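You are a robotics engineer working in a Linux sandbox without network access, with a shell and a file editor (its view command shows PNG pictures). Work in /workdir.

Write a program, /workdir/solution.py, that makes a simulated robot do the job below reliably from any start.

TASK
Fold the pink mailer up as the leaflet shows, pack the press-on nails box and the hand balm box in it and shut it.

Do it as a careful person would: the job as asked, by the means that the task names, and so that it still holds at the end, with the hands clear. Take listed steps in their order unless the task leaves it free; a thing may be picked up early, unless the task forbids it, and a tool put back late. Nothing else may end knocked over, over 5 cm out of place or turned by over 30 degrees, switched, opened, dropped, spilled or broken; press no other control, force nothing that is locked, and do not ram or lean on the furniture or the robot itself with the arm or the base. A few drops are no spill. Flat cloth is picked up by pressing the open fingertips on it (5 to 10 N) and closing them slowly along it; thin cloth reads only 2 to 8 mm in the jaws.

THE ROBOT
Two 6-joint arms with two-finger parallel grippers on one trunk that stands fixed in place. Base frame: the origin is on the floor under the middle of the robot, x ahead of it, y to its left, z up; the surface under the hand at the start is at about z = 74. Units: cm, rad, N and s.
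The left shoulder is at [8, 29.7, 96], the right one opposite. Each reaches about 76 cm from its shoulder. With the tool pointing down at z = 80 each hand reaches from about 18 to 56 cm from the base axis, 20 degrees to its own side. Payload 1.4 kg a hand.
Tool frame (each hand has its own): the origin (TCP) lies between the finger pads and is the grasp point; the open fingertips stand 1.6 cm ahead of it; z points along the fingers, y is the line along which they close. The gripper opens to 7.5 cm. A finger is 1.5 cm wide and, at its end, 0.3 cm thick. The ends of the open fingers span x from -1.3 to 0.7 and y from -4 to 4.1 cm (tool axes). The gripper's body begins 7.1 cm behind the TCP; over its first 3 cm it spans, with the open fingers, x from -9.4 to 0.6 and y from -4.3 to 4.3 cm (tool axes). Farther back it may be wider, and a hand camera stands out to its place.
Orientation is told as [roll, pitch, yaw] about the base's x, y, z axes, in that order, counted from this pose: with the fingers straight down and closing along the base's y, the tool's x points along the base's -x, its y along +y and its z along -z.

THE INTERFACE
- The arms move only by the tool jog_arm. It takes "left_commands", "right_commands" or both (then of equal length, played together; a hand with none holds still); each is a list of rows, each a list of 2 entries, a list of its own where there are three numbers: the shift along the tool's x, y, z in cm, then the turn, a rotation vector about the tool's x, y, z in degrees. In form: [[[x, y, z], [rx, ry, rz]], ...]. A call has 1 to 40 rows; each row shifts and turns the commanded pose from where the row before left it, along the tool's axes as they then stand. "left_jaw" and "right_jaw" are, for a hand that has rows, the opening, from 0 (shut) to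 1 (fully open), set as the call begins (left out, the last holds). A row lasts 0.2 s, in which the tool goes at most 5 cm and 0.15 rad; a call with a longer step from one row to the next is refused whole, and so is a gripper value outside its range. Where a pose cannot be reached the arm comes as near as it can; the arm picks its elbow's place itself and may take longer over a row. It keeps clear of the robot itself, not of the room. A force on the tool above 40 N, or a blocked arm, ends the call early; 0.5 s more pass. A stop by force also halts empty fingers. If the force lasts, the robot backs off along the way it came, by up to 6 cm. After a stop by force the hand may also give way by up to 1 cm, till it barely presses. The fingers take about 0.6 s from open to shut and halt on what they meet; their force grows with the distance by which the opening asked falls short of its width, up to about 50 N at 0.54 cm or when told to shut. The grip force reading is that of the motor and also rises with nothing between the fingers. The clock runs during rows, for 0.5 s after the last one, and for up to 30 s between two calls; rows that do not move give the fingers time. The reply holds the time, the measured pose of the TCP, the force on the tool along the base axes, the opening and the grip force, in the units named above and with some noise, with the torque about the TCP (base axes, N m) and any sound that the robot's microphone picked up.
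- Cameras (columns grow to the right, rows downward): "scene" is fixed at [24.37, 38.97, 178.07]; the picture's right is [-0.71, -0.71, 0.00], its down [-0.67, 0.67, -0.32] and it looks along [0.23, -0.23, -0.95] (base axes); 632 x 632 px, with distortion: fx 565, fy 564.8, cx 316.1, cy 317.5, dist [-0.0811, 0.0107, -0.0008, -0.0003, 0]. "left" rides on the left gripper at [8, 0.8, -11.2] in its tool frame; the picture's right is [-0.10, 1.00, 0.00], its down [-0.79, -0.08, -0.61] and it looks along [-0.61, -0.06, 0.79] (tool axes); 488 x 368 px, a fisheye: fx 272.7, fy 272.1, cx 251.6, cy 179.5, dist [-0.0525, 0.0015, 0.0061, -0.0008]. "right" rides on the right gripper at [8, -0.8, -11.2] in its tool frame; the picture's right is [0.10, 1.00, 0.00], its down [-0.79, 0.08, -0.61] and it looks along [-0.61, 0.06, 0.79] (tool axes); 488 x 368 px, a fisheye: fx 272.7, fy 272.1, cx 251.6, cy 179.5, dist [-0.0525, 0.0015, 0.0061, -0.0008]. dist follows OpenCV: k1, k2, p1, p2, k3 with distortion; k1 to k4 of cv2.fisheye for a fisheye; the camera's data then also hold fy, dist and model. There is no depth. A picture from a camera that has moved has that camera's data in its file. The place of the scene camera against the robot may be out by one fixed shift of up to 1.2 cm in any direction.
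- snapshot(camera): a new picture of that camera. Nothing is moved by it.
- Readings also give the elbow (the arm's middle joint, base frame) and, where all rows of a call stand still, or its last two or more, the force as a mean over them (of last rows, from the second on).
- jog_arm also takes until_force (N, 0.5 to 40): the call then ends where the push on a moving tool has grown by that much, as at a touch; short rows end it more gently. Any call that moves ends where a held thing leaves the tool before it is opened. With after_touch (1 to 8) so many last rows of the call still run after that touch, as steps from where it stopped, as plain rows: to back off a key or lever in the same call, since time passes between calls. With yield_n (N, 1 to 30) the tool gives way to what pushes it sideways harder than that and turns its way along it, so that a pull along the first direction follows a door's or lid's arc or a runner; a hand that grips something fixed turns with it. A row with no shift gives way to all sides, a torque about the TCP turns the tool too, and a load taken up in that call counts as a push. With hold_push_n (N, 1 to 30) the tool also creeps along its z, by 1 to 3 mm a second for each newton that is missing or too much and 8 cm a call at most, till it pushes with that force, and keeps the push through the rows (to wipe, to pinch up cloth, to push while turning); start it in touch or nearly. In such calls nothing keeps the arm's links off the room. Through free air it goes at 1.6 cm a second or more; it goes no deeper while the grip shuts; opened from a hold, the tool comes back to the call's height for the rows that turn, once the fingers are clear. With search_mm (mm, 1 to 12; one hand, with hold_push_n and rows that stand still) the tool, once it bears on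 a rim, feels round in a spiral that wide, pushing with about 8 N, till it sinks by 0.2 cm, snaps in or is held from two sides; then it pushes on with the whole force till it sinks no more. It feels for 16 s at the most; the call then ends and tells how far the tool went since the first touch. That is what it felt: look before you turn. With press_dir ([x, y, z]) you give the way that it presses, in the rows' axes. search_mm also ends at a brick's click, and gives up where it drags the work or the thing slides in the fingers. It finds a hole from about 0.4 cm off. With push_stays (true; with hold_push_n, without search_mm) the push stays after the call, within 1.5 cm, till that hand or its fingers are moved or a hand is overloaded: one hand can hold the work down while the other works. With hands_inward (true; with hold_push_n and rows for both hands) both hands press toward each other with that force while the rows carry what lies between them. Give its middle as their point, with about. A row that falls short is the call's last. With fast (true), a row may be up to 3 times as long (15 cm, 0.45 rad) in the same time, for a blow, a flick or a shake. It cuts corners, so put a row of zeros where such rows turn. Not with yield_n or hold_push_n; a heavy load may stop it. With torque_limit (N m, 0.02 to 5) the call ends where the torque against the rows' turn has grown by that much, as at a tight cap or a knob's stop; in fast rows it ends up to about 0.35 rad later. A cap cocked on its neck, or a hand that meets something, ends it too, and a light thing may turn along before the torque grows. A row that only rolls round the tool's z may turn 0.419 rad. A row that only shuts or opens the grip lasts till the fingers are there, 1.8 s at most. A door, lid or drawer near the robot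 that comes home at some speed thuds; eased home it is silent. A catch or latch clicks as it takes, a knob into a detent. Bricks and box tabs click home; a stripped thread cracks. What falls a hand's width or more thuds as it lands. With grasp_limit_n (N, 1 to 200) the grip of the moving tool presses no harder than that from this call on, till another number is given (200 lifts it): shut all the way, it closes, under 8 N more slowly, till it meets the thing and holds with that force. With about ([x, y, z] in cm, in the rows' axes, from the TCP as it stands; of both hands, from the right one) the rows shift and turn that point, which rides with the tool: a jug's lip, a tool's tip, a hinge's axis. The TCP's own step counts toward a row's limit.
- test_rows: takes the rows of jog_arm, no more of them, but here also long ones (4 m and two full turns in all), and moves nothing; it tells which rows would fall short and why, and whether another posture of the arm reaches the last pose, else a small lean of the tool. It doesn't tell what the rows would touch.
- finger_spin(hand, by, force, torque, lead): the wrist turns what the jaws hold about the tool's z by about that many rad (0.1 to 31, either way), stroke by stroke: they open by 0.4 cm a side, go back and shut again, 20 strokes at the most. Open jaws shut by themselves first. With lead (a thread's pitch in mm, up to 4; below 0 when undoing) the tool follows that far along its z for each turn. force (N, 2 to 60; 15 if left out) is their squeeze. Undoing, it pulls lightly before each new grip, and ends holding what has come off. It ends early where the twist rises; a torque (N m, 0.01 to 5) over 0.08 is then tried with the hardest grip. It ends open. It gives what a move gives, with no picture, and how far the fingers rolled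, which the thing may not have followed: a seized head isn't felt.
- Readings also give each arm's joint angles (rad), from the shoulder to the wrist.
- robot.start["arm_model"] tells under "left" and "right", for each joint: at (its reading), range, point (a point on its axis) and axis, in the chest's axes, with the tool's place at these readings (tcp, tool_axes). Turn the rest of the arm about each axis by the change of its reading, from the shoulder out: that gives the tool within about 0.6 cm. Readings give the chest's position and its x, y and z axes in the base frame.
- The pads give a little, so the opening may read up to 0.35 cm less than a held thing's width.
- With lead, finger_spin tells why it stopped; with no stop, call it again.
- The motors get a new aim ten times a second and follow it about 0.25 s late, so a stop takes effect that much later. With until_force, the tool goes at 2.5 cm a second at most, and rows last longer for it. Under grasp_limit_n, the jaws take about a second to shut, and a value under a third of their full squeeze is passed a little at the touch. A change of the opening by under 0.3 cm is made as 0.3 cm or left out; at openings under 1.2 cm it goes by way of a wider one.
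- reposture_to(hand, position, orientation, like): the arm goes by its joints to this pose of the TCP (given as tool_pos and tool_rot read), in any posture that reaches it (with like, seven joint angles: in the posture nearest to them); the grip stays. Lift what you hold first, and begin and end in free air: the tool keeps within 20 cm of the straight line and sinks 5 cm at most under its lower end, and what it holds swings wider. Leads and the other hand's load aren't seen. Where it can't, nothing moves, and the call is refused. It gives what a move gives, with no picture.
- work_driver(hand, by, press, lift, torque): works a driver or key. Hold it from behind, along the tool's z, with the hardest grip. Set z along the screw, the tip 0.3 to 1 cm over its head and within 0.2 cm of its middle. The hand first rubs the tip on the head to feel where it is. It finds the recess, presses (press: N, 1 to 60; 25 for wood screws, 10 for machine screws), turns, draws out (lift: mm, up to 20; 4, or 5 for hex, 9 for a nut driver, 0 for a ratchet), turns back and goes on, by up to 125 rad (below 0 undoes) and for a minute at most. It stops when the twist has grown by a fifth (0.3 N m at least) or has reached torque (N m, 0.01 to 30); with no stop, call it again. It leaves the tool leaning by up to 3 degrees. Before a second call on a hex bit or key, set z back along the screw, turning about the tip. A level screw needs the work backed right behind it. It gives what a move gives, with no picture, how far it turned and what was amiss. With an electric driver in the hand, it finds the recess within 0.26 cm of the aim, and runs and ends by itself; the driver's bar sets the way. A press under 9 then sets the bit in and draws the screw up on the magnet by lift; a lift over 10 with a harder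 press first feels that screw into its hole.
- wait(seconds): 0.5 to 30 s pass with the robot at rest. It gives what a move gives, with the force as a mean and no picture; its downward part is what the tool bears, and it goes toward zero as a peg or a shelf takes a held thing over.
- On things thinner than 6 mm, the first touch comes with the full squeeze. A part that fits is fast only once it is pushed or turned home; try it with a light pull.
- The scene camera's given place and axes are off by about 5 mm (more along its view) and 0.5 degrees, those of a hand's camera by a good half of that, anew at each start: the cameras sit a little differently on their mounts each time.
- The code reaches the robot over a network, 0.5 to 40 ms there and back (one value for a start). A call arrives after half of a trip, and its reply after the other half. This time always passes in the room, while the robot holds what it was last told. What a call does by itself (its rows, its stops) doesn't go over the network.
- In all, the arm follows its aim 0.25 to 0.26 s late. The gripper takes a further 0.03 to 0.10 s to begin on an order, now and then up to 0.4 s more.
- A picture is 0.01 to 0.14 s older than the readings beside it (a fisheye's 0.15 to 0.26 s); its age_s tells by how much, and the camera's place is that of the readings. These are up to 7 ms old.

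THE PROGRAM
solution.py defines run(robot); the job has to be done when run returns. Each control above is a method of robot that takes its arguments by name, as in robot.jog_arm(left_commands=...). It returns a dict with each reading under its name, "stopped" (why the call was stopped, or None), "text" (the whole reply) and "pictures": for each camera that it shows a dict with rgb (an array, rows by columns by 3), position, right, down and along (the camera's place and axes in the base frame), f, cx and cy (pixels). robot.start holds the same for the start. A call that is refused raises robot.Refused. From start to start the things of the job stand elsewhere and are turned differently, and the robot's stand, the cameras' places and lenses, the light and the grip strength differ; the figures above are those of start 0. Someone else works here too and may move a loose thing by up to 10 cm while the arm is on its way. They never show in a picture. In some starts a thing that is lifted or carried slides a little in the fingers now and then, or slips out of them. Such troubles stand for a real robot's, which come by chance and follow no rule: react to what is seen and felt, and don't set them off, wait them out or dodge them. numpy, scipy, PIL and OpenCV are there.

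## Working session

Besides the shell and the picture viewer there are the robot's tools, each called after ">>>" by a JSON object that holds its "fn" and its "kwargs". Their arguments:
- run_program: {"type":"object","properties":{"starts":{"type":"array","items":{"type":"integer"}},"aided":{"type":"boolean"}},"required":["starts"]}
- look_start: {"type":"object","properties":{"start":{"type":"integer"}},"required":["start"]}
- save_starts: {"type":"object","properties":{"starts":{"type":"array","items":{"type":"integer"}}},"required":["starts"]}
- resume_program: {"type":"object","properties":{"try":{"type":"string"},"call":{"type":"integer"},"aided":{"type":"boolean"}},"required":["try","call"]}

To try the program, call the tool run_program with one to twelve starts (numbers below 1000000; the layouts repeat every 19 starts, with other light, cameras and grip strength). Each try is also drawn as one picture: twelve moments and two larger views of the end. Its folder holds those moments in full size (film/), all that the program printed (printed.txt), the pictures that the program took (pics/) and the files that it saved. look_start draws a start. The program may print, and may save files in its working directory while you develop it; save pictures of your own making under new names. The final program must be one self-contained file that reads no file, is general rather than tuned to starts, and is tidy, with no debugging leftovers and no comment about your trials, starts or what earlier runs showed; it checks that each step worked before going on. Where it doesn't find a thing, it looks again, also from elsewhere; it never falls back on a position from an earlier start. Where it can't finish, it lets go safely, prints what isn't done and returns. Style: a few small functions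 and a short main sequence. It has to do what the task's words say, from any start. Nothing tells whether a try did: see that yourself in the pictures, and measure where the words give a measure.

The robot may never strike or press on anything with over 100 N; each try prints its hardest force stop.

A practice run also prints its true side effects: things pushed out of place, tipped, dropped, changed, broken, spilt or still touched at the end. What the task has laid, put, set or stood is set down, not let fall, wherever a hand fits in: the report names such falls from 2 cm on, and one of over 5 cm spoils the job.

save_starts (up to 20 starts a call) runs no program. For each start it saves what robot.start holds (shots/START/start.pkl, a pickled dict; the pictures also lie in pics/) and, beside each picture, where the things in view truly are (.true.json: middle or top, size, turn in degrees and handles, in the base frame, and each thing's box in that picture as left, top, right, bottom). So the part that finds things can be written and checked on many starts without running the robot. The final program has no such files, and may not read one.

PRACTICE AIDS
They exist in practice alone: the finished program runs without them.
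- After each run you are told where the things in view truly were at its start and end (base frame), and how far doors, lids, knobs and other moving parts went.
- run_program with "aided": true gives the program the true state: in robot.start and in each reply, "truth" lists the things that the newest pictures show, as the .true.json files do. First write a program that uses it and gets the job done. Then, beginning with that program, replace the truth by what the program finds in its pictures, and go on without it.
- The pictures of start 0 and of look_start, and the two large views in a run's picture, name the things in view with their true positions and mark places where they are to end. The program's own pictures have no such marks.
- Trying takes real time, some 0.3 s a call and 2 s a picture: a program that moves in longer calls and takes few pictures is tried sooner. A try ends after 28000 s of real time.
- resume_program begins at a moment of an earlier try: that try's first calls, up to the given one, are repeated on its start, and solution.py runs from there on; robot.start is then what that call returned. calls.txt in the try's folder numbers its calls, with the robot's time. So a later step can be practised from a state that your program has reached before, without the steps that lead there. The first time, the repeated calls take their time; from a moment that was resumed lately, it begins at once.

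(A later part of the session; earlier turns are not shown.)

```bash
cd /workdir/dev && cat p6_job.py p7_fold.py
```

```text
# ---------------------------------------------------------------- the job

CAMERAS = ("scene", "left", "right")


class Job:
    """The arms, the cameras and what is known about the mailer."""

    def __init__(self, robot):
        self.arms = Arms(robot)
        self.eyes = Eyes(robot, self.arms)
        self.shape = dict(FLAT)
        self.filled = CARD

    def tip(self, axes, point, side=0.0):
        """The hand's pose with a fingertip (side: its place along the tool's y) at a point, all in the mailer's axes."""
        return mailer_frame(self.shape) @ pose(axes, point - axes @ (TIP + side * Y))

    def push(self, hand, T, force):
        return pushing(hand, T, turn(Z, self.shape["yaw"]) @ force)

    def go(self, hand, path, jaw=None, **options):
        return self.arms.move({hand: path}, jaws={} if jaw is None else {hand: jaw}, **options)

    def release(self, hand, opening):
        self.go(hand, [self.arms.where(hand)])
        self.go(hand, [], opening, hold=1)

    def sweep(self, hand, stations, tip=TIP, tolerance=1.0):
        """Take a fingertip through (pose, expected force) stations, aiming farther where the card holds it back."""
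        lead = np.zeros(3)
        for T, force in stations:
            for _ in range(2):
                self.go(hand, [pose(p=lead) @ pushing(hand, T, force, tip)])
                miss = apply(T, tip) - apply(self.arms.where(hand), tip)
                trace(self, hand, tip, f"lead={lead.round(1)} miss={miss.round(1)}")
                lead = np.clip(lead + 0.7 * miss, (-5, -5, -1.5), (5, 5, 1.5))
                if norm(miss) < tolerance:
                    break

    def travel(self, goals, jaws):
        """Bring hands to new poses by way of a height that clears the walls."""
        def high(T):
            return raised(T, max(0, TABLE + 10 - T[2, 3]))

        now = {hand: self.arms.where(hand) for hand in goals}
        self.arms.move({hand: [T, high(T)] for hand, T in now.items() if T[2, 3] < TABLE + 9}, 22)
        self.arms.move({hand: [high(T)] for hand, T in goals.items()}, 22, {h: w for h, w in jaws.items() if w < self.arms.opening(h)})
        self.arms.move({hand: [high(T), T] for hand, T in goals.items()}, jaws=jaws)

    def lookout(self, hand, farther=0):
        s = SIDE[hand]
        return self.tip(leaning(32, 90 - 125 * s), ((17 + farther) * s, -5.5, 11))

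    def track(self, cameras, folds=()):
        """Fit the mailer's place and some folds to new pictures. Returns the share of its border that fits."""
        outlines = [card_outline(self.eyes.look(c)) for c in cameras]

        def agreement(shape):
            return sum(o.agreement(mailer_faces(shape, o.view.frame[:3, 3])) for o in outlines)

        self.shape, share = fit_mailer(outlines, self.shape)
        for fold in folds:
            angles = sorted(range(-51, 140, 3), key=lambda a: abs(a - self.shape[fold]))
            self.shape = max(({**self.shape, fold: a} for a in angles), key=agreement)
        if folds:
            self.shape, share = fit_mailer(outlines, self.shape)
        return share

    def watch(self, hand, *folds):
        self.travel({hand: self.lookout(hand, 6)}, {hand: OPEN})
        return self.track(["scene", hand], folds)

    def inspect(self, *folds):
        self.travel({h: self.lookout(h) for h in HANDS}, dict.fromkeys(HANDS, OPEN))
        return self.track(CAMERAS, folds)


def fit_mailer(outlines, shape):
    def scene_of(numbers):
        return [(mailer_faces(changed(shape, PLACE, numbers), o.view.frame[:3, 3]), o.view.frame) for o in outlines]

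    numbers, misses = fit(outlines, scene_of, [1, 1, 4])
    return changed(shape, PLACE, numbers), (misses < 3).sum() / max(len(misses), 60)


def clear_view(job):
    for hand, s in SIDE.items():
        job.arms.reposture(hand, pose(turn(Z, -45 * s) @ DOWN, (22, -50 * s, 100)))


def find_blank(job, view):
    def outlines_at(yaw):
        return mailer_faces(dict(FLAT, x=0, y=0, yaw=yaw), 200 * Z)

    evidence = view.from_above(view.masks["pink"] * 1.0 - view.masks["wood"])
    score, *place = best_match(evidence, outlines_at, range(-270, 90, 4))
    job.shape, _ = fit_mailer([card_outline(view)], dict(FLAT, **dict(zip(PLACE, place))))
    return score > 0.45


def work_spot(job, view):
    """The place for the blank that suits the arms best and leaves room round it."""
    def footprint(x, y, yaw):
        return cells(apply(flat_pose(x, y, yaw), points))

    blank = distance_to(view.draw(mailer_faces(job.shape, 200 * Z))) < 6
    taken = opened(view.from_above(~view.masks["wood"] & ~blank) > 0.5, 4) & (GRID[..., 0] > 25)
    room = distance_to(taken) * CELL
    points = np.vstack(mailer_faces(dict(FLAT, x=0, y=0, yaw=0), 200 * Z) + [[(-31, 0, 0), (-31, 8, 0), (25, -2, 0), (25, 2, 0), (17.5, 9, 0), (17.5, 12, 0)]])
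    spots = [(x, y, yaw) for x in range(35, 38) for y in range(4, 30) for yaw in range(-94, -73, 4)]
    return min(spots, key=lambda s: norm((np.array(s) - (36, 10, -86)) * (6, 1, 0.5)) + 30 * max(0, 1.6 - sample(room, footprint(*s)).min()))


def calibrate(job, hands):
    """Look at the flat blank from the kinds of pose in which the hands will work."""
    middle = flat_pose(np.clip(job.shape["x"], 32, 38), job.shape["y"], -90)
    views = {hand: [] for hand in hands}
    for lean, camera, point in (((-0.5, 0.1), (1, -0.4), (9, -3, 10)), ((-0.6, 0.1), (0, -1), (12, 5, 9)), ((-0.1, 0.35), (0, -1), (11, 1, 10))):
        flips = {hand: np.array([SIDE[hand], 1, 1]) for hand in hands}
        paths = {hand: [middle @ pose(aim(f * (*lean, -1), f * (*camera, 0)), f * point)] for hand, f in flips.items()}
        job.arms.move(paths, speed=24, jaws=dict.fromkeys(hands, OPEN), hold=1)
        for hand in hands:
            views[hand].append(job.eyes.raw(hand))
    return job.eyes.calibrate(views, job.shape)


def drag_blank(job, spot):
    """Slide the blank toward a spot under a pressed fingertip of each hand."""
    paths = {}
    for hand, point in (("left", (-5, 9, CARD)), ("right", (16, 1, CARD))):
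        way = [reaching(hand, apply(between(mailer_frame(job.shape), flat_pose(*spot), t), point)) for t in np.linspace(0, 1, 12)]
        pull = (way[-1] - way[0])[:3, 3]
        pressed = [pushing(hand, T, pull * min(4, k + 1) / max(norm(pull), 1) - 7 * Z) for k, T in enumerate(way)]
        paths[hand] = [raised(way[0], 4)] + landing(hand, way[0], 7) + pressed + [pressed[-1], way[-1], raised(way[-1], 7)]
    job.arms.move({hand: path[:1] for hand, path in paths.items()}, jaws=dict.fromkeys(HANDS, 0))
    job.arms.move(paths)


def set_out_blank(job):
    clear_view(job)
    view = job.eyes.look("scene")
    find_blank(job, view)
    spot = work_spot(job, view)
    for _ in range(4):
        if norm((np.array([job.shape[k] for k in PLACE]) - spot) * (1.4, 0.7, 0.25)) < 1.2:
            break
        drag_blank(job, spot)
        print(spot, find_blank(job, job.eyes.look("scene"))); mark(job, "drag")
    print(calibrate(job, HANDS)); mark(job, "cal")


# ---------------------------------------------------------------- folding

class Crease:
    """Poses of an open hand that straddles a crease, given by where its outer fingertip is."""

    def __init__(self, job, panel, point, camera, lean, back, opening):
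        self.panel, self.lean, self.back, self.opening = panel, lean, back, opening
        self.frame = panel_frames({**job.shape, panel: 0})[panel]
        inward = inv(self.frame) @ mailer_frame(job.shape)
        self.camera = X * np.sign(inward[0, :3] @ camera)
        self.along, self.length, _ = apply(inward, (*point, 0))
        self.finger = TIP - self.camera[0] * opening / 2 * Y

    def at(self, angle, radius):
        lean = np.interp(angle, (10, 80), np.broadcast_to(self.lean, 2))
        axes = turn(X, -self.back) @ aim(-Z * cos(lean) - self.camera * sin(lean), self.camera)
        return self.frame @ pose(axes, turn(X, angle) @ [self.along, radius, -CARD / 2] - axes @ self.finger)

    def way(self, angle):
        return self.frame[:3, :3] @ turn(X, angle) @ Z

    def swung(self, T, angle):
        return self.frame @ pose(turn(X, angle)) @ inv(self.frame) @ T


def nip_edge(job, panel, point, camera):
    """Pinch a flat panel between its edge and the card behind its crease and tip it up. True if it came along."""
    def room(choice):
        crease = Crease(job, panel, point, camera, choice[1], 1.3, OPEN)
        return min(8, *(joint_room(choice[0], crease.swung(crease.at(0, crease.length), a)) for a in (0, 42)))

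    hand, lean = max([(h, lean) for h in HANDS[::-1 if point[0] > 0 else 1] for lean in (10, 18, 26)], key=room)
    crease, other = Crease(job, panel, point, camera, lean, 1.3, OPEN), OTHER[hand]
    job.travel({hand: raised(crease.at(0, crease.length + 0.4), 2.5), other: job.lookout(other, 0 if SIDE[hand] * point[0] > -5 else 16)}, {hand: OPEN})
    job.arms.wait(0.5)
    old = job.shape
    print("   track", round(job.track([hand]), 2), np.array([job.shape[k] - old[k] for k in PLACE]))
    crease = Crease(job, panel, point, camera, lean, 1.3, OPEN)
    start = crease.at(0, crease.length + 0.4)
    job.go(hand, [raised(start, 2.5)] * 2 + landing(hand, start, 16))
    probe(job, hand, crease, panel, "pressed")
    roll = [pushing(hand, crease.swung(start, a), -16 * Z, crease.finger * [1, -min(a / 8, 0.8), 1]) for a in (0.3, 0.6, 0.9, 1.2, 5, 11, 18, 25, 32, 39, 39.5, 40)]
    job.go(hand, roll, 0, grasp_limit_n=7.9)
    probe(job, hand, crease, panel, "rolled")
    held = job.arms.opening(hand) > (3 if job.arms.squeeze(hand) > 1 else crease.length - 0.5)
    job.go(hand, [crease.swung(start, 38)] * 2 + [raised(crease.swung(start, 25), 4)], OPEN, grasp_limit_n=200)
    return held


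def lift_edge(job, panel, point, camera):
    """Bend a flat panel up a little, so that a gap stays under its edge."""
    for _ in range(6):
        if nip_edge(job, panel, point, camera):
            job.shape[panel] = 12
            return
        job.inspect()
    raise Trouble(f"the {panel} panel would not lift")


def pin(job, hand, axes, point, force, jaw=OPEN):
    pinned = job.tip(axes, point)
    job.travel({hand: raised(pinned, 2)}, {hand: jaw})
    job.go(hand, landing(hand, pinned, force))


def fold_over(job, hand, crease, force, limit):
    """Slip a finger under a lifted panel, press the panel over to an angle and let it spring back."""
    length, rest = crease.length, 0.62 * limit - 10
    job.travel({hand: crease.at(80 / length, length + 1.1)}, {hand: crease.opening})
    job.go(hand, [crease.at(rise / length, length + beyond) for rise, beyond in ((33, 0.9), (17, 0.8), (17, 0.1), (22, -0.5), (33, -1))])
    arc = [(crease.at(a, length - 1.5), force * crease.way(np.clip(a - 10, 70, 150))) for a in (15, *np.linspace(35, limit, limit // 26), limit)]
    job.sweep(hand, arc, crease.finger)
    job.arms.wait(3.5)
    job.shape[crease.panel] = rest
    job.go(hand, [crease.at(a, length - 1.5) for a in np.linspace(limit, 0.65 * rest, 6)] + [crease.at(0.65 * rest, length + 2)])


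def hold_front(job, hand, along, press):
    """Pinch the standing front wall and bear down on it."""
    grip = job.tip(leaning(32, 90 - 90 * SIDE[hand]), (along * SIDE[hand], -HALF_DEPTH, 3.5))
    job.travel({hand: grip}, {hand: 3.5})
    job.go(hand, [], 0, hold=2, grasp_limit_n=200)
    job.go(hand, [pushing(hand, job.arms.where(hand), -press * Z)])


def swing_flap(job, hand, panel, heights, lean, first, force):
    """Turn an upright flap right round with one finger and pinch it to its wall, so that it springs back to square."""
    def at(angle, gap=4.5):
        radius, height = 3.25 + 0.65 * cos(angle), np.interp(angle, (60, 150), heights)
        axes = turn(Z, job.shape["yaw"]) @ leaning(lean, 90 - 90 * SIDE[hand] + np.interp(angle, (-110, 0, 120, 177), (21, 11, 9, 2)))
        return pose(axes, apply(frame, (height * np.sign(frame[2, 0]), radius * cos(angle), radius * sin(angle) - gap / 2)) - axes @ TIP)

    frame = panel_frames({**job.shape, panel: 0})[panel]
    job.travel({hand: at(first) @ pose(p=-(3 + 3.5 * cos(lean)) * Z)}, {hand: 4.5})
    job.go(hand, [at(first)])
    job.sweep(hand, [(at(a), force * frame[:3, :3] @ turn(X, a) @ Z) for a in range(135, first + 70, -22)[::-1]], tolerance=0.8)
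    state(job.arms, "round", (hand,))
    job.go(hand, [at(177, 0)], 0, hold=2)
    job.arms.wait(3.5)
    state(job.arms, f"in {job.arms.opening(hand)}", (hand,))
    job.shape[panel] = 98
    job.go(hand, [at(a) for a in (130, 110, 90, 70)] + [at(70) @ pose(p=-5 * Z)], 4.5)


def swing_held(job, hand, panel, angle, push=0, press=0):
    """Turn a panel that a hand holds to an angle, pushing along the way and pressing down (N)."""
    hinge, start = panel_frames(job.shape)[panel], job.arms.where(hand)
    path = [hinge @ pose(turn(X, a)) @ inv(hinge) @ start for a in np.linspace(0, angle - job.shape[panel], 12)]
    job.go(hand, [pushing(hand, T, push * unit(np.cross(hinge[:3, 0], (T - hinge)[:3, 3])) - press * Z) for T in path[1:]])
    job.shape[panel] = angle
    state(job.arms, f"{panel} {angle:.0f}", (hand,))


def raise_back(job):
    """Turn the back wall up by its left ear, taking a new grip as often as needed, and keep hold of that ear."""
    def grip():
        ear = panel_frames({**job.shape, "left back ear": 92})["left back ear"]
        return pose(turn(Z, job.shape["yaw"]) @ leaning(-8, -90), apply(ear, (3.6, 3.4, 0)))

    job.travel({"left": raised(grip(), 6.5)}, {"left": 4})
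    for stroke in range(5):
        if stroke != 1:
            pin(job, "right", leaning(30, 0), (4.3, 0, CARD), 14, 0)
        job.go("left", [grip()])
        job.go("left", [], 0, hold=3)
        swing_held(job, "left", "back", min(job.shape["back"] + 65, 87), push=2.5)
        if stroke:
            job.watch("right", "back"); mark(job, "raised")
            if job.shape["back"] > 77:
                return swing_held(job, "left", "back", 88, press=4)
        job.arms.wait(3)
        swing_held(job, "left", "back", 0.63 * job.shape["back"] - 10)
        job.release("left", 2.5)
    raise Trouble("the back wall would not stand")


def roll_side(job, hand):
    """Push a side flap upright, then roll the hand about its outer fingertip so that the inner one breaks the rim's crease."""
    def at(out, up, roll, lean=33):
        return job.tip(turn(Y, s * roll) @ leaning(lean, -90), (s * (HALF_LENGTH + out), -0.4, up), -s * gap / 2)

    s, gap, other = SIDE[hand], 2.6, OTHER[hand]
    holding = job.arms.where(other)
    job.travel({hand: at(14, 4, 45, 10)}, {hand: gap})
    job.go(hand, [at(7, 5, 50, 20), at(2, 5.1, 50)], speed=10)
    job.shape[hand + " outer"] = 90
    for roll, push, press in ((50, 4, 1.5), (35, 4.5, 3.5), (18, 4, 4.5), (0, 3, 5.5)):
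        job.arms.move({hand: [job.push(hand, at(0, 5.1, roll), (-s * push, 0, -press))], other: [job.push(other, holding, (s * push, 0, -4))]}, 10)
        trace(job, hand, TIP - s * gap / 2 * Y, f"{roll}")
    job.shape.update({hand + " rim": 90, hand + " inner": 90, hand + " front ear": 90, hand + " back ear": 90, "back": 90, "front": 90})
    job.arms.move({hand: [pushing(hand, at(0.6, 3, 0), -3 * Z)], other: [pushing(other, holding, -4 * Z)]}, 10, {hand: 3.6})
    job.arms.wait(3)
    trace(job, hand, TIP, "3.6")


def seat_tabs(job, hand):
    """Pinch a rolled side flat near its foot, then draw it down in a light grip until its tabs click into their slots."""
    for grip, press in ((7.9, 8), (7.9, 12), (15, 16), (15, 20)):
        middle = apply(inv(mailer_frame(job.shape)) @ job.arms.where(hand), TIP)[0]
        low = job.tip(leaning(26, -90), (middle, -2, 1.8))
        job.arms.heard = ""
        job.go(hand, [pushing(hand, low, -2 * Z)], 3.6)
        job.go(hand, [], 0, hold=1, grasp_limit_n=200)
        trace(job, hand, TIP, f"full {job.arms.squeeze(hand)} {job.arms.opening(hand)}")
        if "click" not in job.arms.heard:
            job.release(hand, 1.8)
            job.go(hand, [raised(job.arms.where(hand), 1.5)])
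            trace(job, hand, TIP, f"off {job.arms.squeeze(hand)} {job.arms.opening(hand)}")
            job.go(hand, [], 0, hold=1, grasp_limit_n=grip)
            trace(job, hand, TIP, f"pinched {job.arms.squeeze(hand)} {job.arms.opening(hand)}")
            job.go(hand, [pushing(hand, raised(job.arms.where(hand), -2.5), -press * Z)], speed=10)
            trace(job, hand, TIP, f"drawn {job.arms.squeeze(hand)}"); show(job.arms, hand)
        if "click" in job.arms.heard:
            return
        job.release(hand, 2)
    raise Trouble(f"the {hand} wall's tabs would not click home")


def carry(job, hand, spot):
    """Slide the mailer, held by a wall, to a spot."""
    start = job.arms.where(hand)
    end = flat_pose(*spot) @ inv(mailer_frame(job.shape)) @ start
    job.go(hand, [start, raised(start, 0.4), raised(end, 0.4), raised(end, -0.4)], speed=10)
    job.shape.update(zip(PLACE, spot))


def lift_all(job):
    for hand in HANDS[::-1]:
        lift_edge(job, hand + " inner", (21.4 * SIDE[hand], 0), -Y)
        lift_edge(job, hand + " back ear", (14.15 * SIDE[hand], 8), -Y)
    lift_edge(job, "front", (-3, -11.4), -X)
    job.inspect(); mark(job, "lifted")


def fold_front(job):
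    pin(job, "right", leaning(37, 0), (7.7, 5, CARD), 19)
    fold_over(job, "left", Crease(job, "front", (-2.8, -11.4), -X, 30, 8, OPEN), 4.5, 160)
    job.shape.update({h + " front ear": -35 for h in HANDS})
    print(job.inspect("front", "left front ear", "right front ear")); mark(job, "front")


def fold_ears(job):
    for hand in HANDS:
        hold_front(job, OTHER[hand], 6.2, 3)
        swing_flap(job, hand, hand + " front ear", (3.35, 3.35), 32, -110, 1)
        job.release(OTHER[hand], 3)
        print(job.inspect(hand + " front ear")); mark(job, "ear")
    for hand, s in SIDE.items():
        pin(job, OTHER[hand], *((leaning(28, -30), (5.5, 7, CARD)) if hand == "left" else (leaning(12, -100), (-6, 15, CARD))), 9)
        fold_over(job, hand, Crease(job, hand + " back ear", (14.15 * s, 8.5), -Y, 15, 35, 4), 1, 175)
        print(job.inspect()); mark(job, "back ear")


def fold_side(job, hand):
    print(job.watch(hand, "back")); mark(job, "side")
    fold_over(job, hand, Crease(job, hand + " outer", (21.4 * SIDE[hand], 0), -Y, (10, 28), 35, 4), 1, 100)
    roll_side(job, hand); mark(job, "rolled")
    seat_tabs(job, hand)
    job.go(hand, [job.arms.where(hand)], 0, grasp_limit_n=200)
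    job.release(OTHER[hand], 3.5)


def fold_sides(job):
    raise_back(job); mark(job, "held")
    fold_side(job, "right")
    job.watch("left", "back")
    y = np.clip(job.shape["y"], 11, 15)
    carry(job, "right", (37, y, -90))
    job.go("right", [pushing("right", job.arms.where("right"), -9 * Z)])
    fold_side(job, "left")
    job.watch("right")
    carry(job, "left", (33.5, y, -90))
    job.release("left", 3.5)
    print(job.inspect("back")); mark(job, "tray")
```

```bash
cd /workdir/dev && cat p8_pack.py p9_shut.py aid.py e9.py e8.py; cat ../o.sh ../o2.sh
```

```text
# ---------------------------------------------------------------- packing

BOX_HEIGHT, BOARD = 1.7, 0.8


class Box:
    """One of the cartons: its looks and where it lies."""

    def __init__(self, name, colour, length, width):
        self.name, self.colour, self.length, self.width = name, colour, length, width
        self.edge = along_outline(np.array([(1, 1), (-1, 1), (-1, -1), (1, -1)]) * (length / 2, width / 2))
        self.frame = None

    def faces(self, frame):
        return [apply(frame, self.edge + z * Z) for z in np.linspace(0, BOX_HEIGHT, 4)]


def support(job, view, place):
    """The height of what a carton lies on at a place: the mailer's contents, the board or the table."""
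    if (np.abs(apply(inv(mailer_frame(job.shape)), (*place, 0))[:2]) < (HALF_LENGTH, HALF_DEPTH)).all():
        return TABLE + job.filled
    near = norm(GRID[..., :2] - place, axis=2) < 5.5
    wood, grey = (view.from_above(mask)[near].sum() for mask in (view.masks["wood"], view.masks["grey"] & ~view.masks["black"]))
    return TABLE + BOARD * (grey > wood)


def see_box(job, box, camera):
    """Look for a carton within the right hand's reach. True if it was found."""
    view = job.eyes.look(camera)
    patch = view.masks[box.colour] | view.masks["white"]
    blobs = cv2.connectedComponents((distance_to(patch) < 2).astype(np.uint8))[1]
    patch &= np.isin(blobs, blobs[opened(view.masks[box.colour], 3)])
    evidence = view.from_above(patch, TABLE + 2)
    evidence = (evidence - cv2.blur(evidence, (35, 35))) * (norm((GRID - shoulder("right"))[..., :2], axis=2) < 76)
    score, *place = best_match(evidence, lambda yaw: box.faces(flat_pose(0, 0, yaw))[:1], range(0, 180, 5))
    if score < 0.45:
        print("   no", box.name, camera, score)
        return False
    z = support(job, view, place[:2])
    numbers, misses = fit([Outline(view, patch, ~view.masks["black"])],
                          lambda numbers: [(box.faces(flat_pose(*(place + numbers), z)), view.frame)], [1.5, 1.5, 10])
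    box.frame = flat_pose(*(place + numbers), z)
    boxes(job, box, camera, score, misses)
    return (misses < 2.5).sum() > max(25, 0.4 * len(misses))


def grasp_pose(box):
    """The pose that takes a carton across its middle and can also set it down in the mailer; None if out of reach."""
    yaw = turn_vector(box.frame[:3, :3])[2]
    for lean in range(24, 37, 3):
        poses = [pose(axes, box.frame[:3, 3] + 0.25 * Z - axes @ TIP) for axes in (leaning(lean, yaw), leaning(lean, yaw + 180))]
        best = max(poses, key=lambda T: joint_room("right", raised(T, 3)))
        if joint_room("right", raised(best, 3)) > 6:
            return best


def hover_pose(box):
    grasp = grasp_pose(box)
    return reaching("right", box.frame[:3, 3] + 9 * Z, 15) if grasp is None else grasp @ pose(p=-9 * Z)


def find_box(job, box):
    """Find a carton and bring the right hand over it for a close look."""
    for spot in (None, (22, -45), (40, -30), (45, -10)):
        if spot:
            job.travel({"right": reaching("right", (*spot, TABLE + 18), 30)}, {"right": OPEN})
        seen = see_box(job, box, "scene") or see_box(job, box, "right")
        for _ in range(4 * seen):
            before = box.frame
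            job.travel({"right": hover_pose(box)}, {"right": OPEN})
            job.arms.wait(0.5)
            if not see_box(job, box, "right"):
                break
            if norm((box.frame - before)[:2, 3]) < 2.5:
                return
    raise Trouble(f"the {box.name} was not found")


def turn_box(job, box):
    """Hook one end of a far carton and pull it round, so that the carton points more toward the shoulder."""
    ends = [apply(box.frame, (end * (box.length / 2 - 1.2), 0, 0.8)) for end in (1, -1)]
    end = min(ends, key=lambda point: norm(point - shoulder("right")))
    out = box.frame[:3, 1] * np.sign(box.frame[:3, 1] @ (end - shoulder("right")))
    behind, pulled = (reaching("right", end + out * (box.width / 2 + step), 25) for step in (2.2, -3))
    job.travel({"right": raised(behind, 4)}, {"right": 0})
    job.go("right", [raised(behind, 1), behind, pulled, between(pulled, behind, 0.2), raised(between(pulled, behind, 0.2), 4)], speed=6)


def holding(job, box):
    return abs(job.arms.opening("right") - box.width) < 0.7


def bring_box(job, box):
    """Take a carton and set it down in the middle of the mailer, unless it is lost on the way."""
    def over(u, height):
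        return job.tip(leaning(lean, 0), (u, -0.25 - 2 * (height > 8), height))

    grasp = grasp_pose(box)
    lean = np.degrees(np.arccos(-grasp[2, 2]))
    job.go("right", [raised(grasp, 3), raised(grasp, 1), raised(grasp, 0.4), grasp], speed=10)
    job.go("right", [], 0, hold=2, grasp_limit_n=7.9)
    show(job.arms, "right", f"gripped {job.arms.squeeze('right')}")
    for path in ([raised(grasp, 3), raised(grasp @ pose(p=-5 * Z), 4), over(23, 9)], None):
        if not holding(job, box):
            return
        if path is None:
            job.track(["scene", "left"])
        job.go("right", path or [over(0, 9)])
    if holding(job, box):
        job.go("right", [over(0, 6)] + landing("right", over(0, job.filled + 0.25), 1), speed=8)
        show(job.arms, "right", f"down {job.arms.squeeze('right')}")
        job.release("right", box.width + 0.6)
        job.go("right", [over(0, 6), over(0, 10)], speed=10)


def packed(job, box):
    corners = apply(inv(mailer_frame(job.shape)) @ box.frame, box.edge)
    return (np.abs(corners[:, :2] - (0, 0.5)) < (7.6, 5.3)).all()


def pack(job, box):
    for _ in range(8):
        job.travel({"right": job.lookout("right", 6)}, {"right": OPEN})
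        find_box(job, box); mark(job, "found")
        if grasp_pose(box) is None:
            turn_box(job, box)
            continue
        bring_box(job, box)
        job.go("right", [], OPEN, hold=2, grasp_limit_n=200)
        job.track(CAMERAS)
        if see_box(job, box, "right") and packed(job, box):
            job.filled += BOX_HEIGHT
            return
    raise Trouble(f"the {box.name} is not packed")


def pack_boxes(job):
    job.watch("left")
    pack(job, Box("press-on nails box", "purple", 9.5, 5.2)); mark(job, "nails")
    pack(job, Box("hand balm box", "green", 10.0, 4.0))
    job.inspect(); mark(job, "packed")


# ---------------------------------------------------------------- shutting

def bend_tuck(job):
    """Take the tuck flap from the right and twist it over, leaning the lid back to spare the wrist."""
    def at(angle):
        axes = aim((-cos(22), -sin(22), 0), -Y)
        lid = np.interp(angle, (30, 102), (job.shape["lid"], -25))
        return panel_frames({**job.shape, "lid": lid, "tuck": angle})["tuck"] @ pose(axes, (5.2, 2.6, 0) - axes @ TIP)

    job.travel({"right": at(0) @ pose(p=-10 * Z)}, {"right": 6})
    job.go("right", [at(0)])
    job.go("right", [], 0, hold=3)
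    state(job.arms, f"gripped {job.arms.opening('right')}", ("right",))
    job.go("right", [at(angle) for angle in range(0, 103, 17)])
    job.arms.wait(3.5)
    state(job.arms, f"twisted", ("right",))
    job.go("right", [at(angle) for angle in (80, 65, 50)])
    job.go("right", [at(50), at(50), at(50) @ pose(p=-10 * Z)], 3)
    job.shape["tuck"] = 52


def fold_lid_flaps(job):
    for hand in HANDS:
        hold_front(job, OTHER[hand], 2.5, 12)
        swing_flap(job, hand, hand + " wing", (1.5, 2.6), 56, -50, 3.5)
        if hand == "right":
            bend_tuck(job)
        job.release(OTHER[hand], 3)
        print(job.inspect("lid", "tuck", hand + " wing")); mark(job, "wing")


def close_lid(job):
    """Press the lid down by its tuck, pinch tuck and lid together until the tuck clears the front wall, and sink it there."""
    def touches(lid, tuck):
        frames = panel_frames({**job.shape, "lid": lid, "tuck": tuck, **dict.fromkeys(PLACE, 0)})
        return [apply(frames[panel], (0, out, -CARD / 2)) - TABLE * Z for panel, out in (("tuck", 3.5), ("lid", 6.4))]

    def hand_at(point, pitch, side):
        return job.tip(turn(X, pitch) @ leaning(15, 180), point, side)

    def pinch(lid, tuck):
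        front, rear = touches(lid, tuck)
        pitch = np.degrees(np.arcsin(unit(rear - front)[2]))
        job.go("left", [pushing("left", hand_at((front + rear) / 2, pitch, 0), -3 * Z)], norm(rear - front), speed=6)
        trace(job, "left", TIP, f"{lid} {tuck} {(front + rear) / 2} w={job.arms.opening('left')} {job.arms.squeeze('left')}")

    job.go("right", [job.lookout("right", 6)])
    start = hand_at(touches(job.shape["lid"], job.shape["tuck"])[0], 0, -OPEN / 2)
    job.go("left", [raised(job.arms.where("left"), 12), raised(start, 3.5), raised(start, 1), start], OPEN)
    job.go("left", [pushing("left", hand_at(touches(lid, tuck)[0], -lid / 4, -OPEN / 2), -3 * Z) for lid, tuck in ((5, 68), (12, 80), (27, 80), (44, 80))], speed=6)
    trace(job, "left", TIP - OPEN / 2 * Y)
    for lid, tuck in ((44, 80), (43, 95), (42, 110), (41, 125), (52, 125), (62, 125), (72, 125)):
        pinch(lid, tuck)
    for lid, pitch, down in ((74, 25, 3), (84, 10, 4), (92, 0, 5), (92, 0, 10), (92, 0, 18)):
        job.go("left", [pushing("left", hand_at(touches(lid, 90)[1], pitch, OPEN / 2), -down * Z, TIP + OPEN / 2 * Y)], OPEN, speed=6)
        trace(job, "left", TIP + OPEN / 2 * Y, f"{lid}")
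    job.arms.wait(4)
    job.shape.update(lid=90, tuck=90)
    job.go("left", [job.arms.where("left"), raised(job.arms.where("left"), 10)], speed=6)

import builtins, pickle, copy, sys, traceback
OUT = open("out.txt", "w") if "robot_dev" not in sys.modules else sys.stdout
def print(*a, **k):
    builtins.print(*a, file=OUT, flush=True, **k)
np.set_printoptions(precision=2, suppress=True, linewidth=200)
SHORT = {"front wall": "F", "back wall": "B", "right outer wall": "Ro", "left outer wall": "Lo", "right wall top": "Rt", "left wall top": "Lt",
         "right inner wall": "Ri", "left inner wall": "Li", "right front ear": "RF", "left front ear": "LF", "right back ear": "RB", "left back ear": "LB",
         "lid": "lid", "left lid wing": "Lw", "right lid wing": "Rw", "tuck flap": "T"}
def truth(r):
    ang, M, info = {}, None, None
    for t in r.get("truth") or []:
        if t["name"] == "pink mailer":
            M = flat_pose(*t["centre"][:2], t["yaw"]); info = (t["centre"], t["yaw"], t["tilt"])
        elif "now" in t:
            ang[SHORT[t["name"][12:]]] = t["now"]
    return M, ang, info
class Spy:
    """Logs every call with its reply."""
    def __init__(self, robot):
        self._robot, self.log, self.start, self.Refused, self.arms, self.tag, self.extra = robot, [], robot.start, robot.Refused, None, "", None
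    def __getattr__(self, name):
        def call(**kw):
            f = sys._getframe(1); names = []
            while f and f.f_code.co_name != "run":
                names.append(f.f_code.co_name); f = f.f_back
            r = getattr(self._robot, name)(**kw)
            a = self.arms
            st = copy.deepcopy({k: v for k, v in vars(a).items() if k not in ("robot", "reply", "heard")}) if a else None
            self.log.append(dict(tag=self.tag or ">".join([n for n in names[::-1] if n[0] != "<"][:3]), name=name, r=r, arms=st, extra=copy.deepcopy(self.extra()) if self.extra else None))
            if r.get("stopped") or "out of reach" in r.get("text", ""):
                print("!! call", len(self.log), r.get("stopped"), [(k, r[k]) for k in r if "reach" in k])
            for line in r.get("text", "").split("\n"):
                if any(w in line for w in ("click", "sound", "hear", "thud")): print("   SOUND at call", len(self.log), line)
            return r
        return call
    def save(self):
        pickle.dump(self.log, open("log.pkl", "wb"))
def begin(robot, run=None, n=0):
    spy = Spy(robot)
    if run:
        old = pickle.load(open(f"/workdir/runs/{run}/log.pkl", "rb"))[:n]
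        spy.start = [e["r"] for e in old if "left_tool_pos" in e["r"]][-1]
        spy.log = [dict(e, r={k: v for k, v in e["r"].items() if k != "pictures"}) for e in old]
    spy.arms = g = Arms(spy)
    if run: vars(g).update(copy.deepcopy(old[-1]["arms"]))
    return g
def state(g, tag, cams=("scene",)):
    A = {}; M = I = None
    g.robot.tag = tag
    for c in cams:
        m, ang, info = truth(g.robot.snapshot(camera=c)); A.update(ang)
        if m is not None: M, I = m, info
    g.robot.tag = ""
    print("##", len(g.robot.log), f"t={g.reply['time_s']}", tag, I, " ".join(f"{k}={A[k]:.0f}" for k in SHORT.values() if k in A and abs(A[k]) > 0.6))
    return M, A
def show(g, s, tag=""):
    M, C = g.where(s), g.goal[s]
    print("  ", len(g.robot.log), tag, s[0], "goal", C[:3, 3].round(1), "err", (M[:3, 3] - C[:3, 3]).round(2), "dq", (inverse(s, M) - inverse(s, C)).round(1), "F", g.reply[s + "_ft_force"], "w", g.opening(s))
def begin(robot, run=None, n=0):
    spy = Spy(robot)
    if run:
        old = pickle.load(open(f"/workdir/runs/{run}/log.pkl", "rb"))
        spy.start = pickle.load(open(f"/workdir/runs/{run}/start.pkl", "rb"))
    pickle.dump(spy.start, open("start.pkl", "wb"))
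    job = Job(spy); spy.arms = job.arms
    spy.extra = lambda: ({k: v for k, v in vars(job).items() if k not in ("arms", "eyes")}, {k: v for k, v in vars(job.eyes).items() if k not in ("arms", "robot")})
    if run:
        spy.log = [dict(e, r={k: v for k, v in e["r"].items() if k != "pictures"}) for e in old[:n]]
        job.arms.reply = [e["r"] for e in old[:n] if "left_tool_pos" in e["r"]][-1]
        vars(job.arms).update(copy.deepcopy(old[n - 1]["arms"]))
        vars(job).update(old[n - 1]["extra"][0]); vars(job.eyes).update(old[n - 1]["extra"][1])
    return job
def mark(job, tag):
    """A point to resume from."""
    spy = job.arms.robot
    spy.log[-1]["extra"] = copy.deepcopy(spy.extra()); spy.log[-1]["arms"] = copy.deepcopy({k: v for k, v in vars(job.arms).items() if k not in ("robot", "reply", "heard")})
    A = {}; I = None
    for e in spy.log[::-1]:
        if e["name"] != "snapshot":
            if A: break
            continue
        _, ang, info = truth(e["r"]); A = {**ang, **A}; I = I or info
    print("@@", len(spy.log), f"t={job.arms.reply['time_s']}", tag, "| est", " ".join(f"{job.shape[k]:.1f}" for k in PLACE), " ".join(f"{k}={job.shape[NAME[k]]:.0f}" for k in A if abs(job.shape[NAME[k]] - A[k]) > 8 or k == "B" and A[k] > 1), "| true", I, " ".join(f"{k}={A[k]:.0f}" for k in SHORT.values() if k in A and abs(A[k]) > 0.6))
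NAME={"F":"front","B":"back","lid":"lid","T":"tuck"}
for c_,s_ in (("L","left"),("R","right")):
    NAME.update({c_+"o":s_+" outer",c_+"t":s_+" rim",c_+"i":s_+" inner",c_+"F":s_+" front ear",c_+"B":s_+" back ear",c_+"w":s_+" wing"})
def felt(g, h, tip=TIP):
    q = inverse(h, g.where(h))
    tau = np.radians(inverse(h, g.sent[h]) - inverse(h, g.read_pose(h)) - JOINT_LAG * g.drive[h] + JOINT_SAG) * JOINT_STIFFNESS
    J = np.array([(apply(forward(h, q + dq), tip) - apply(forward(h, q - dq), tip)) / np.radians(200) for dq in np.eye(6)])
    wgt = 1 / (JOINT_LAG * JOINT_STIFFNESS)
    return np.linalg.lstsq(J * wgt[:, None], tau * wgt, rcond=None)[0]
def probe(job, h, c, panel, tag=""):
    g = job.arms; W = g.where(h); f = c.finger * [1, g.opening(h) / 2 / abs(c.finger[1]), 1]
    _, A, I = truth(g.robot.snapshot(camera=h))
    print("  ", len(g.robot.log), h[0], panel, tag, "out", (apply(inv(c.frame) @ W, f) + Z * CARD / 2)[1:], "in", (apply(inv(c.frame) @ W, f * [1, -1, 1]) + Z * CARD / 2)[1:], "F", (c.frame[:3, :3].T @ felt(g, h, f)).round(0)[1:],
          "w", g.opening(h), g.reply[h + "_finger_force"], [v for k, v in A.items() if NAME[k] == panel], I and I[0][:2])
TRACE = True
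def trace(job, h, tip=TIP, tag=""):
    if not TRACE and "lead" in tag: return
    g = job.arms; _, A, I = truth(g.robot.snapshot(camera=h)); old = getattr(g.robot, "_last", None) if "_last" in vars(g.robot) else {}
    print("    .", len(g.robot.log), h[0], apply(inv(mailer_frame(job.shape)) @ g.where(h), tip).round(1), tag, " ".join(f"{k}={v:.0f}" for k, v in A.items() if abs(v - old.get(k, 0)) > 1.5), I and (*I[0], *I[1:]) if I and I != old.get("I") else "")
    g.robot._last = {**old, **{k: v for k, v in A.items() if abs(v - old.get(k, 0)) > 1.5}, "I": I or old.get("I")}
def boxes(job, box, camera, score, misses):
    t = [t for t in job.arms.robot.log[-1]["r"].get("truth") or [] if t["name"] == box.name]
    print("   box", len(job.arms.robot.log), camera, box.colour, f"{score:.2f} {(misses < 2.5).mean():.2f}", box.frame[:3, 3].round(1), round(turn_vector(box.frame[:3, :3])[2]) % 180, "| true", t and (t[0]["centre"], t[0]["yaw"] % 180, t[0]["tilt"]))


TRACE = True
SPOTS = "efg"
FOLDS = dict(tuck=48, left_wing=100, right_wing=100, front=90, back=90, left_front_ear=90, right_front_ear=90, left_back_ear=90, right_back_ear=90, left_inner=90, right_inner=90, left_rim=90, right_rim=90, left_outer=90, right_outer=90)
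def steps(job):
    close_lid(job)
    print(job.inspect("lid")); mark(job, "shut")


def run(robot):
    job = begin(robot, "049_start0", 483)
    try:
        steps(job)
    except Trouble as e:
        print("TROUBLE", e)
    finally:
        job.arms.robot.save()


def steps(job):
    crease_all(job)


def run(robot):
    job = begin(robot)
    try:
        set_out_blank(job)
        steps(job)
    finally:
        job.arms.robot.save()
#!/bin/bash
for f in runs/$1*/out.txt; do echo "== $f"; sed -e 's/left /l/g; s/right /r/g; s/front ear/FE/g; s/back ear/BE/g; s/  */ /g; s/, 74\.[12]\]/]/; s/hand out of reach, approached as far as the arm can//' $f | grep -vE "${2:-^$}" | cut -c1-${3:-220}; done
#!/bin/bash
./o.sh "$@" | sed -E 's/ (F|B|Ro|Lo|RF|RB|LF|LB)=(89|90|91)//g; s/ (Rt|Lt)=(8[0-9]|9[01])//g; s/ (Ri|Li)=(9[0-9]|8[89])//g'
```

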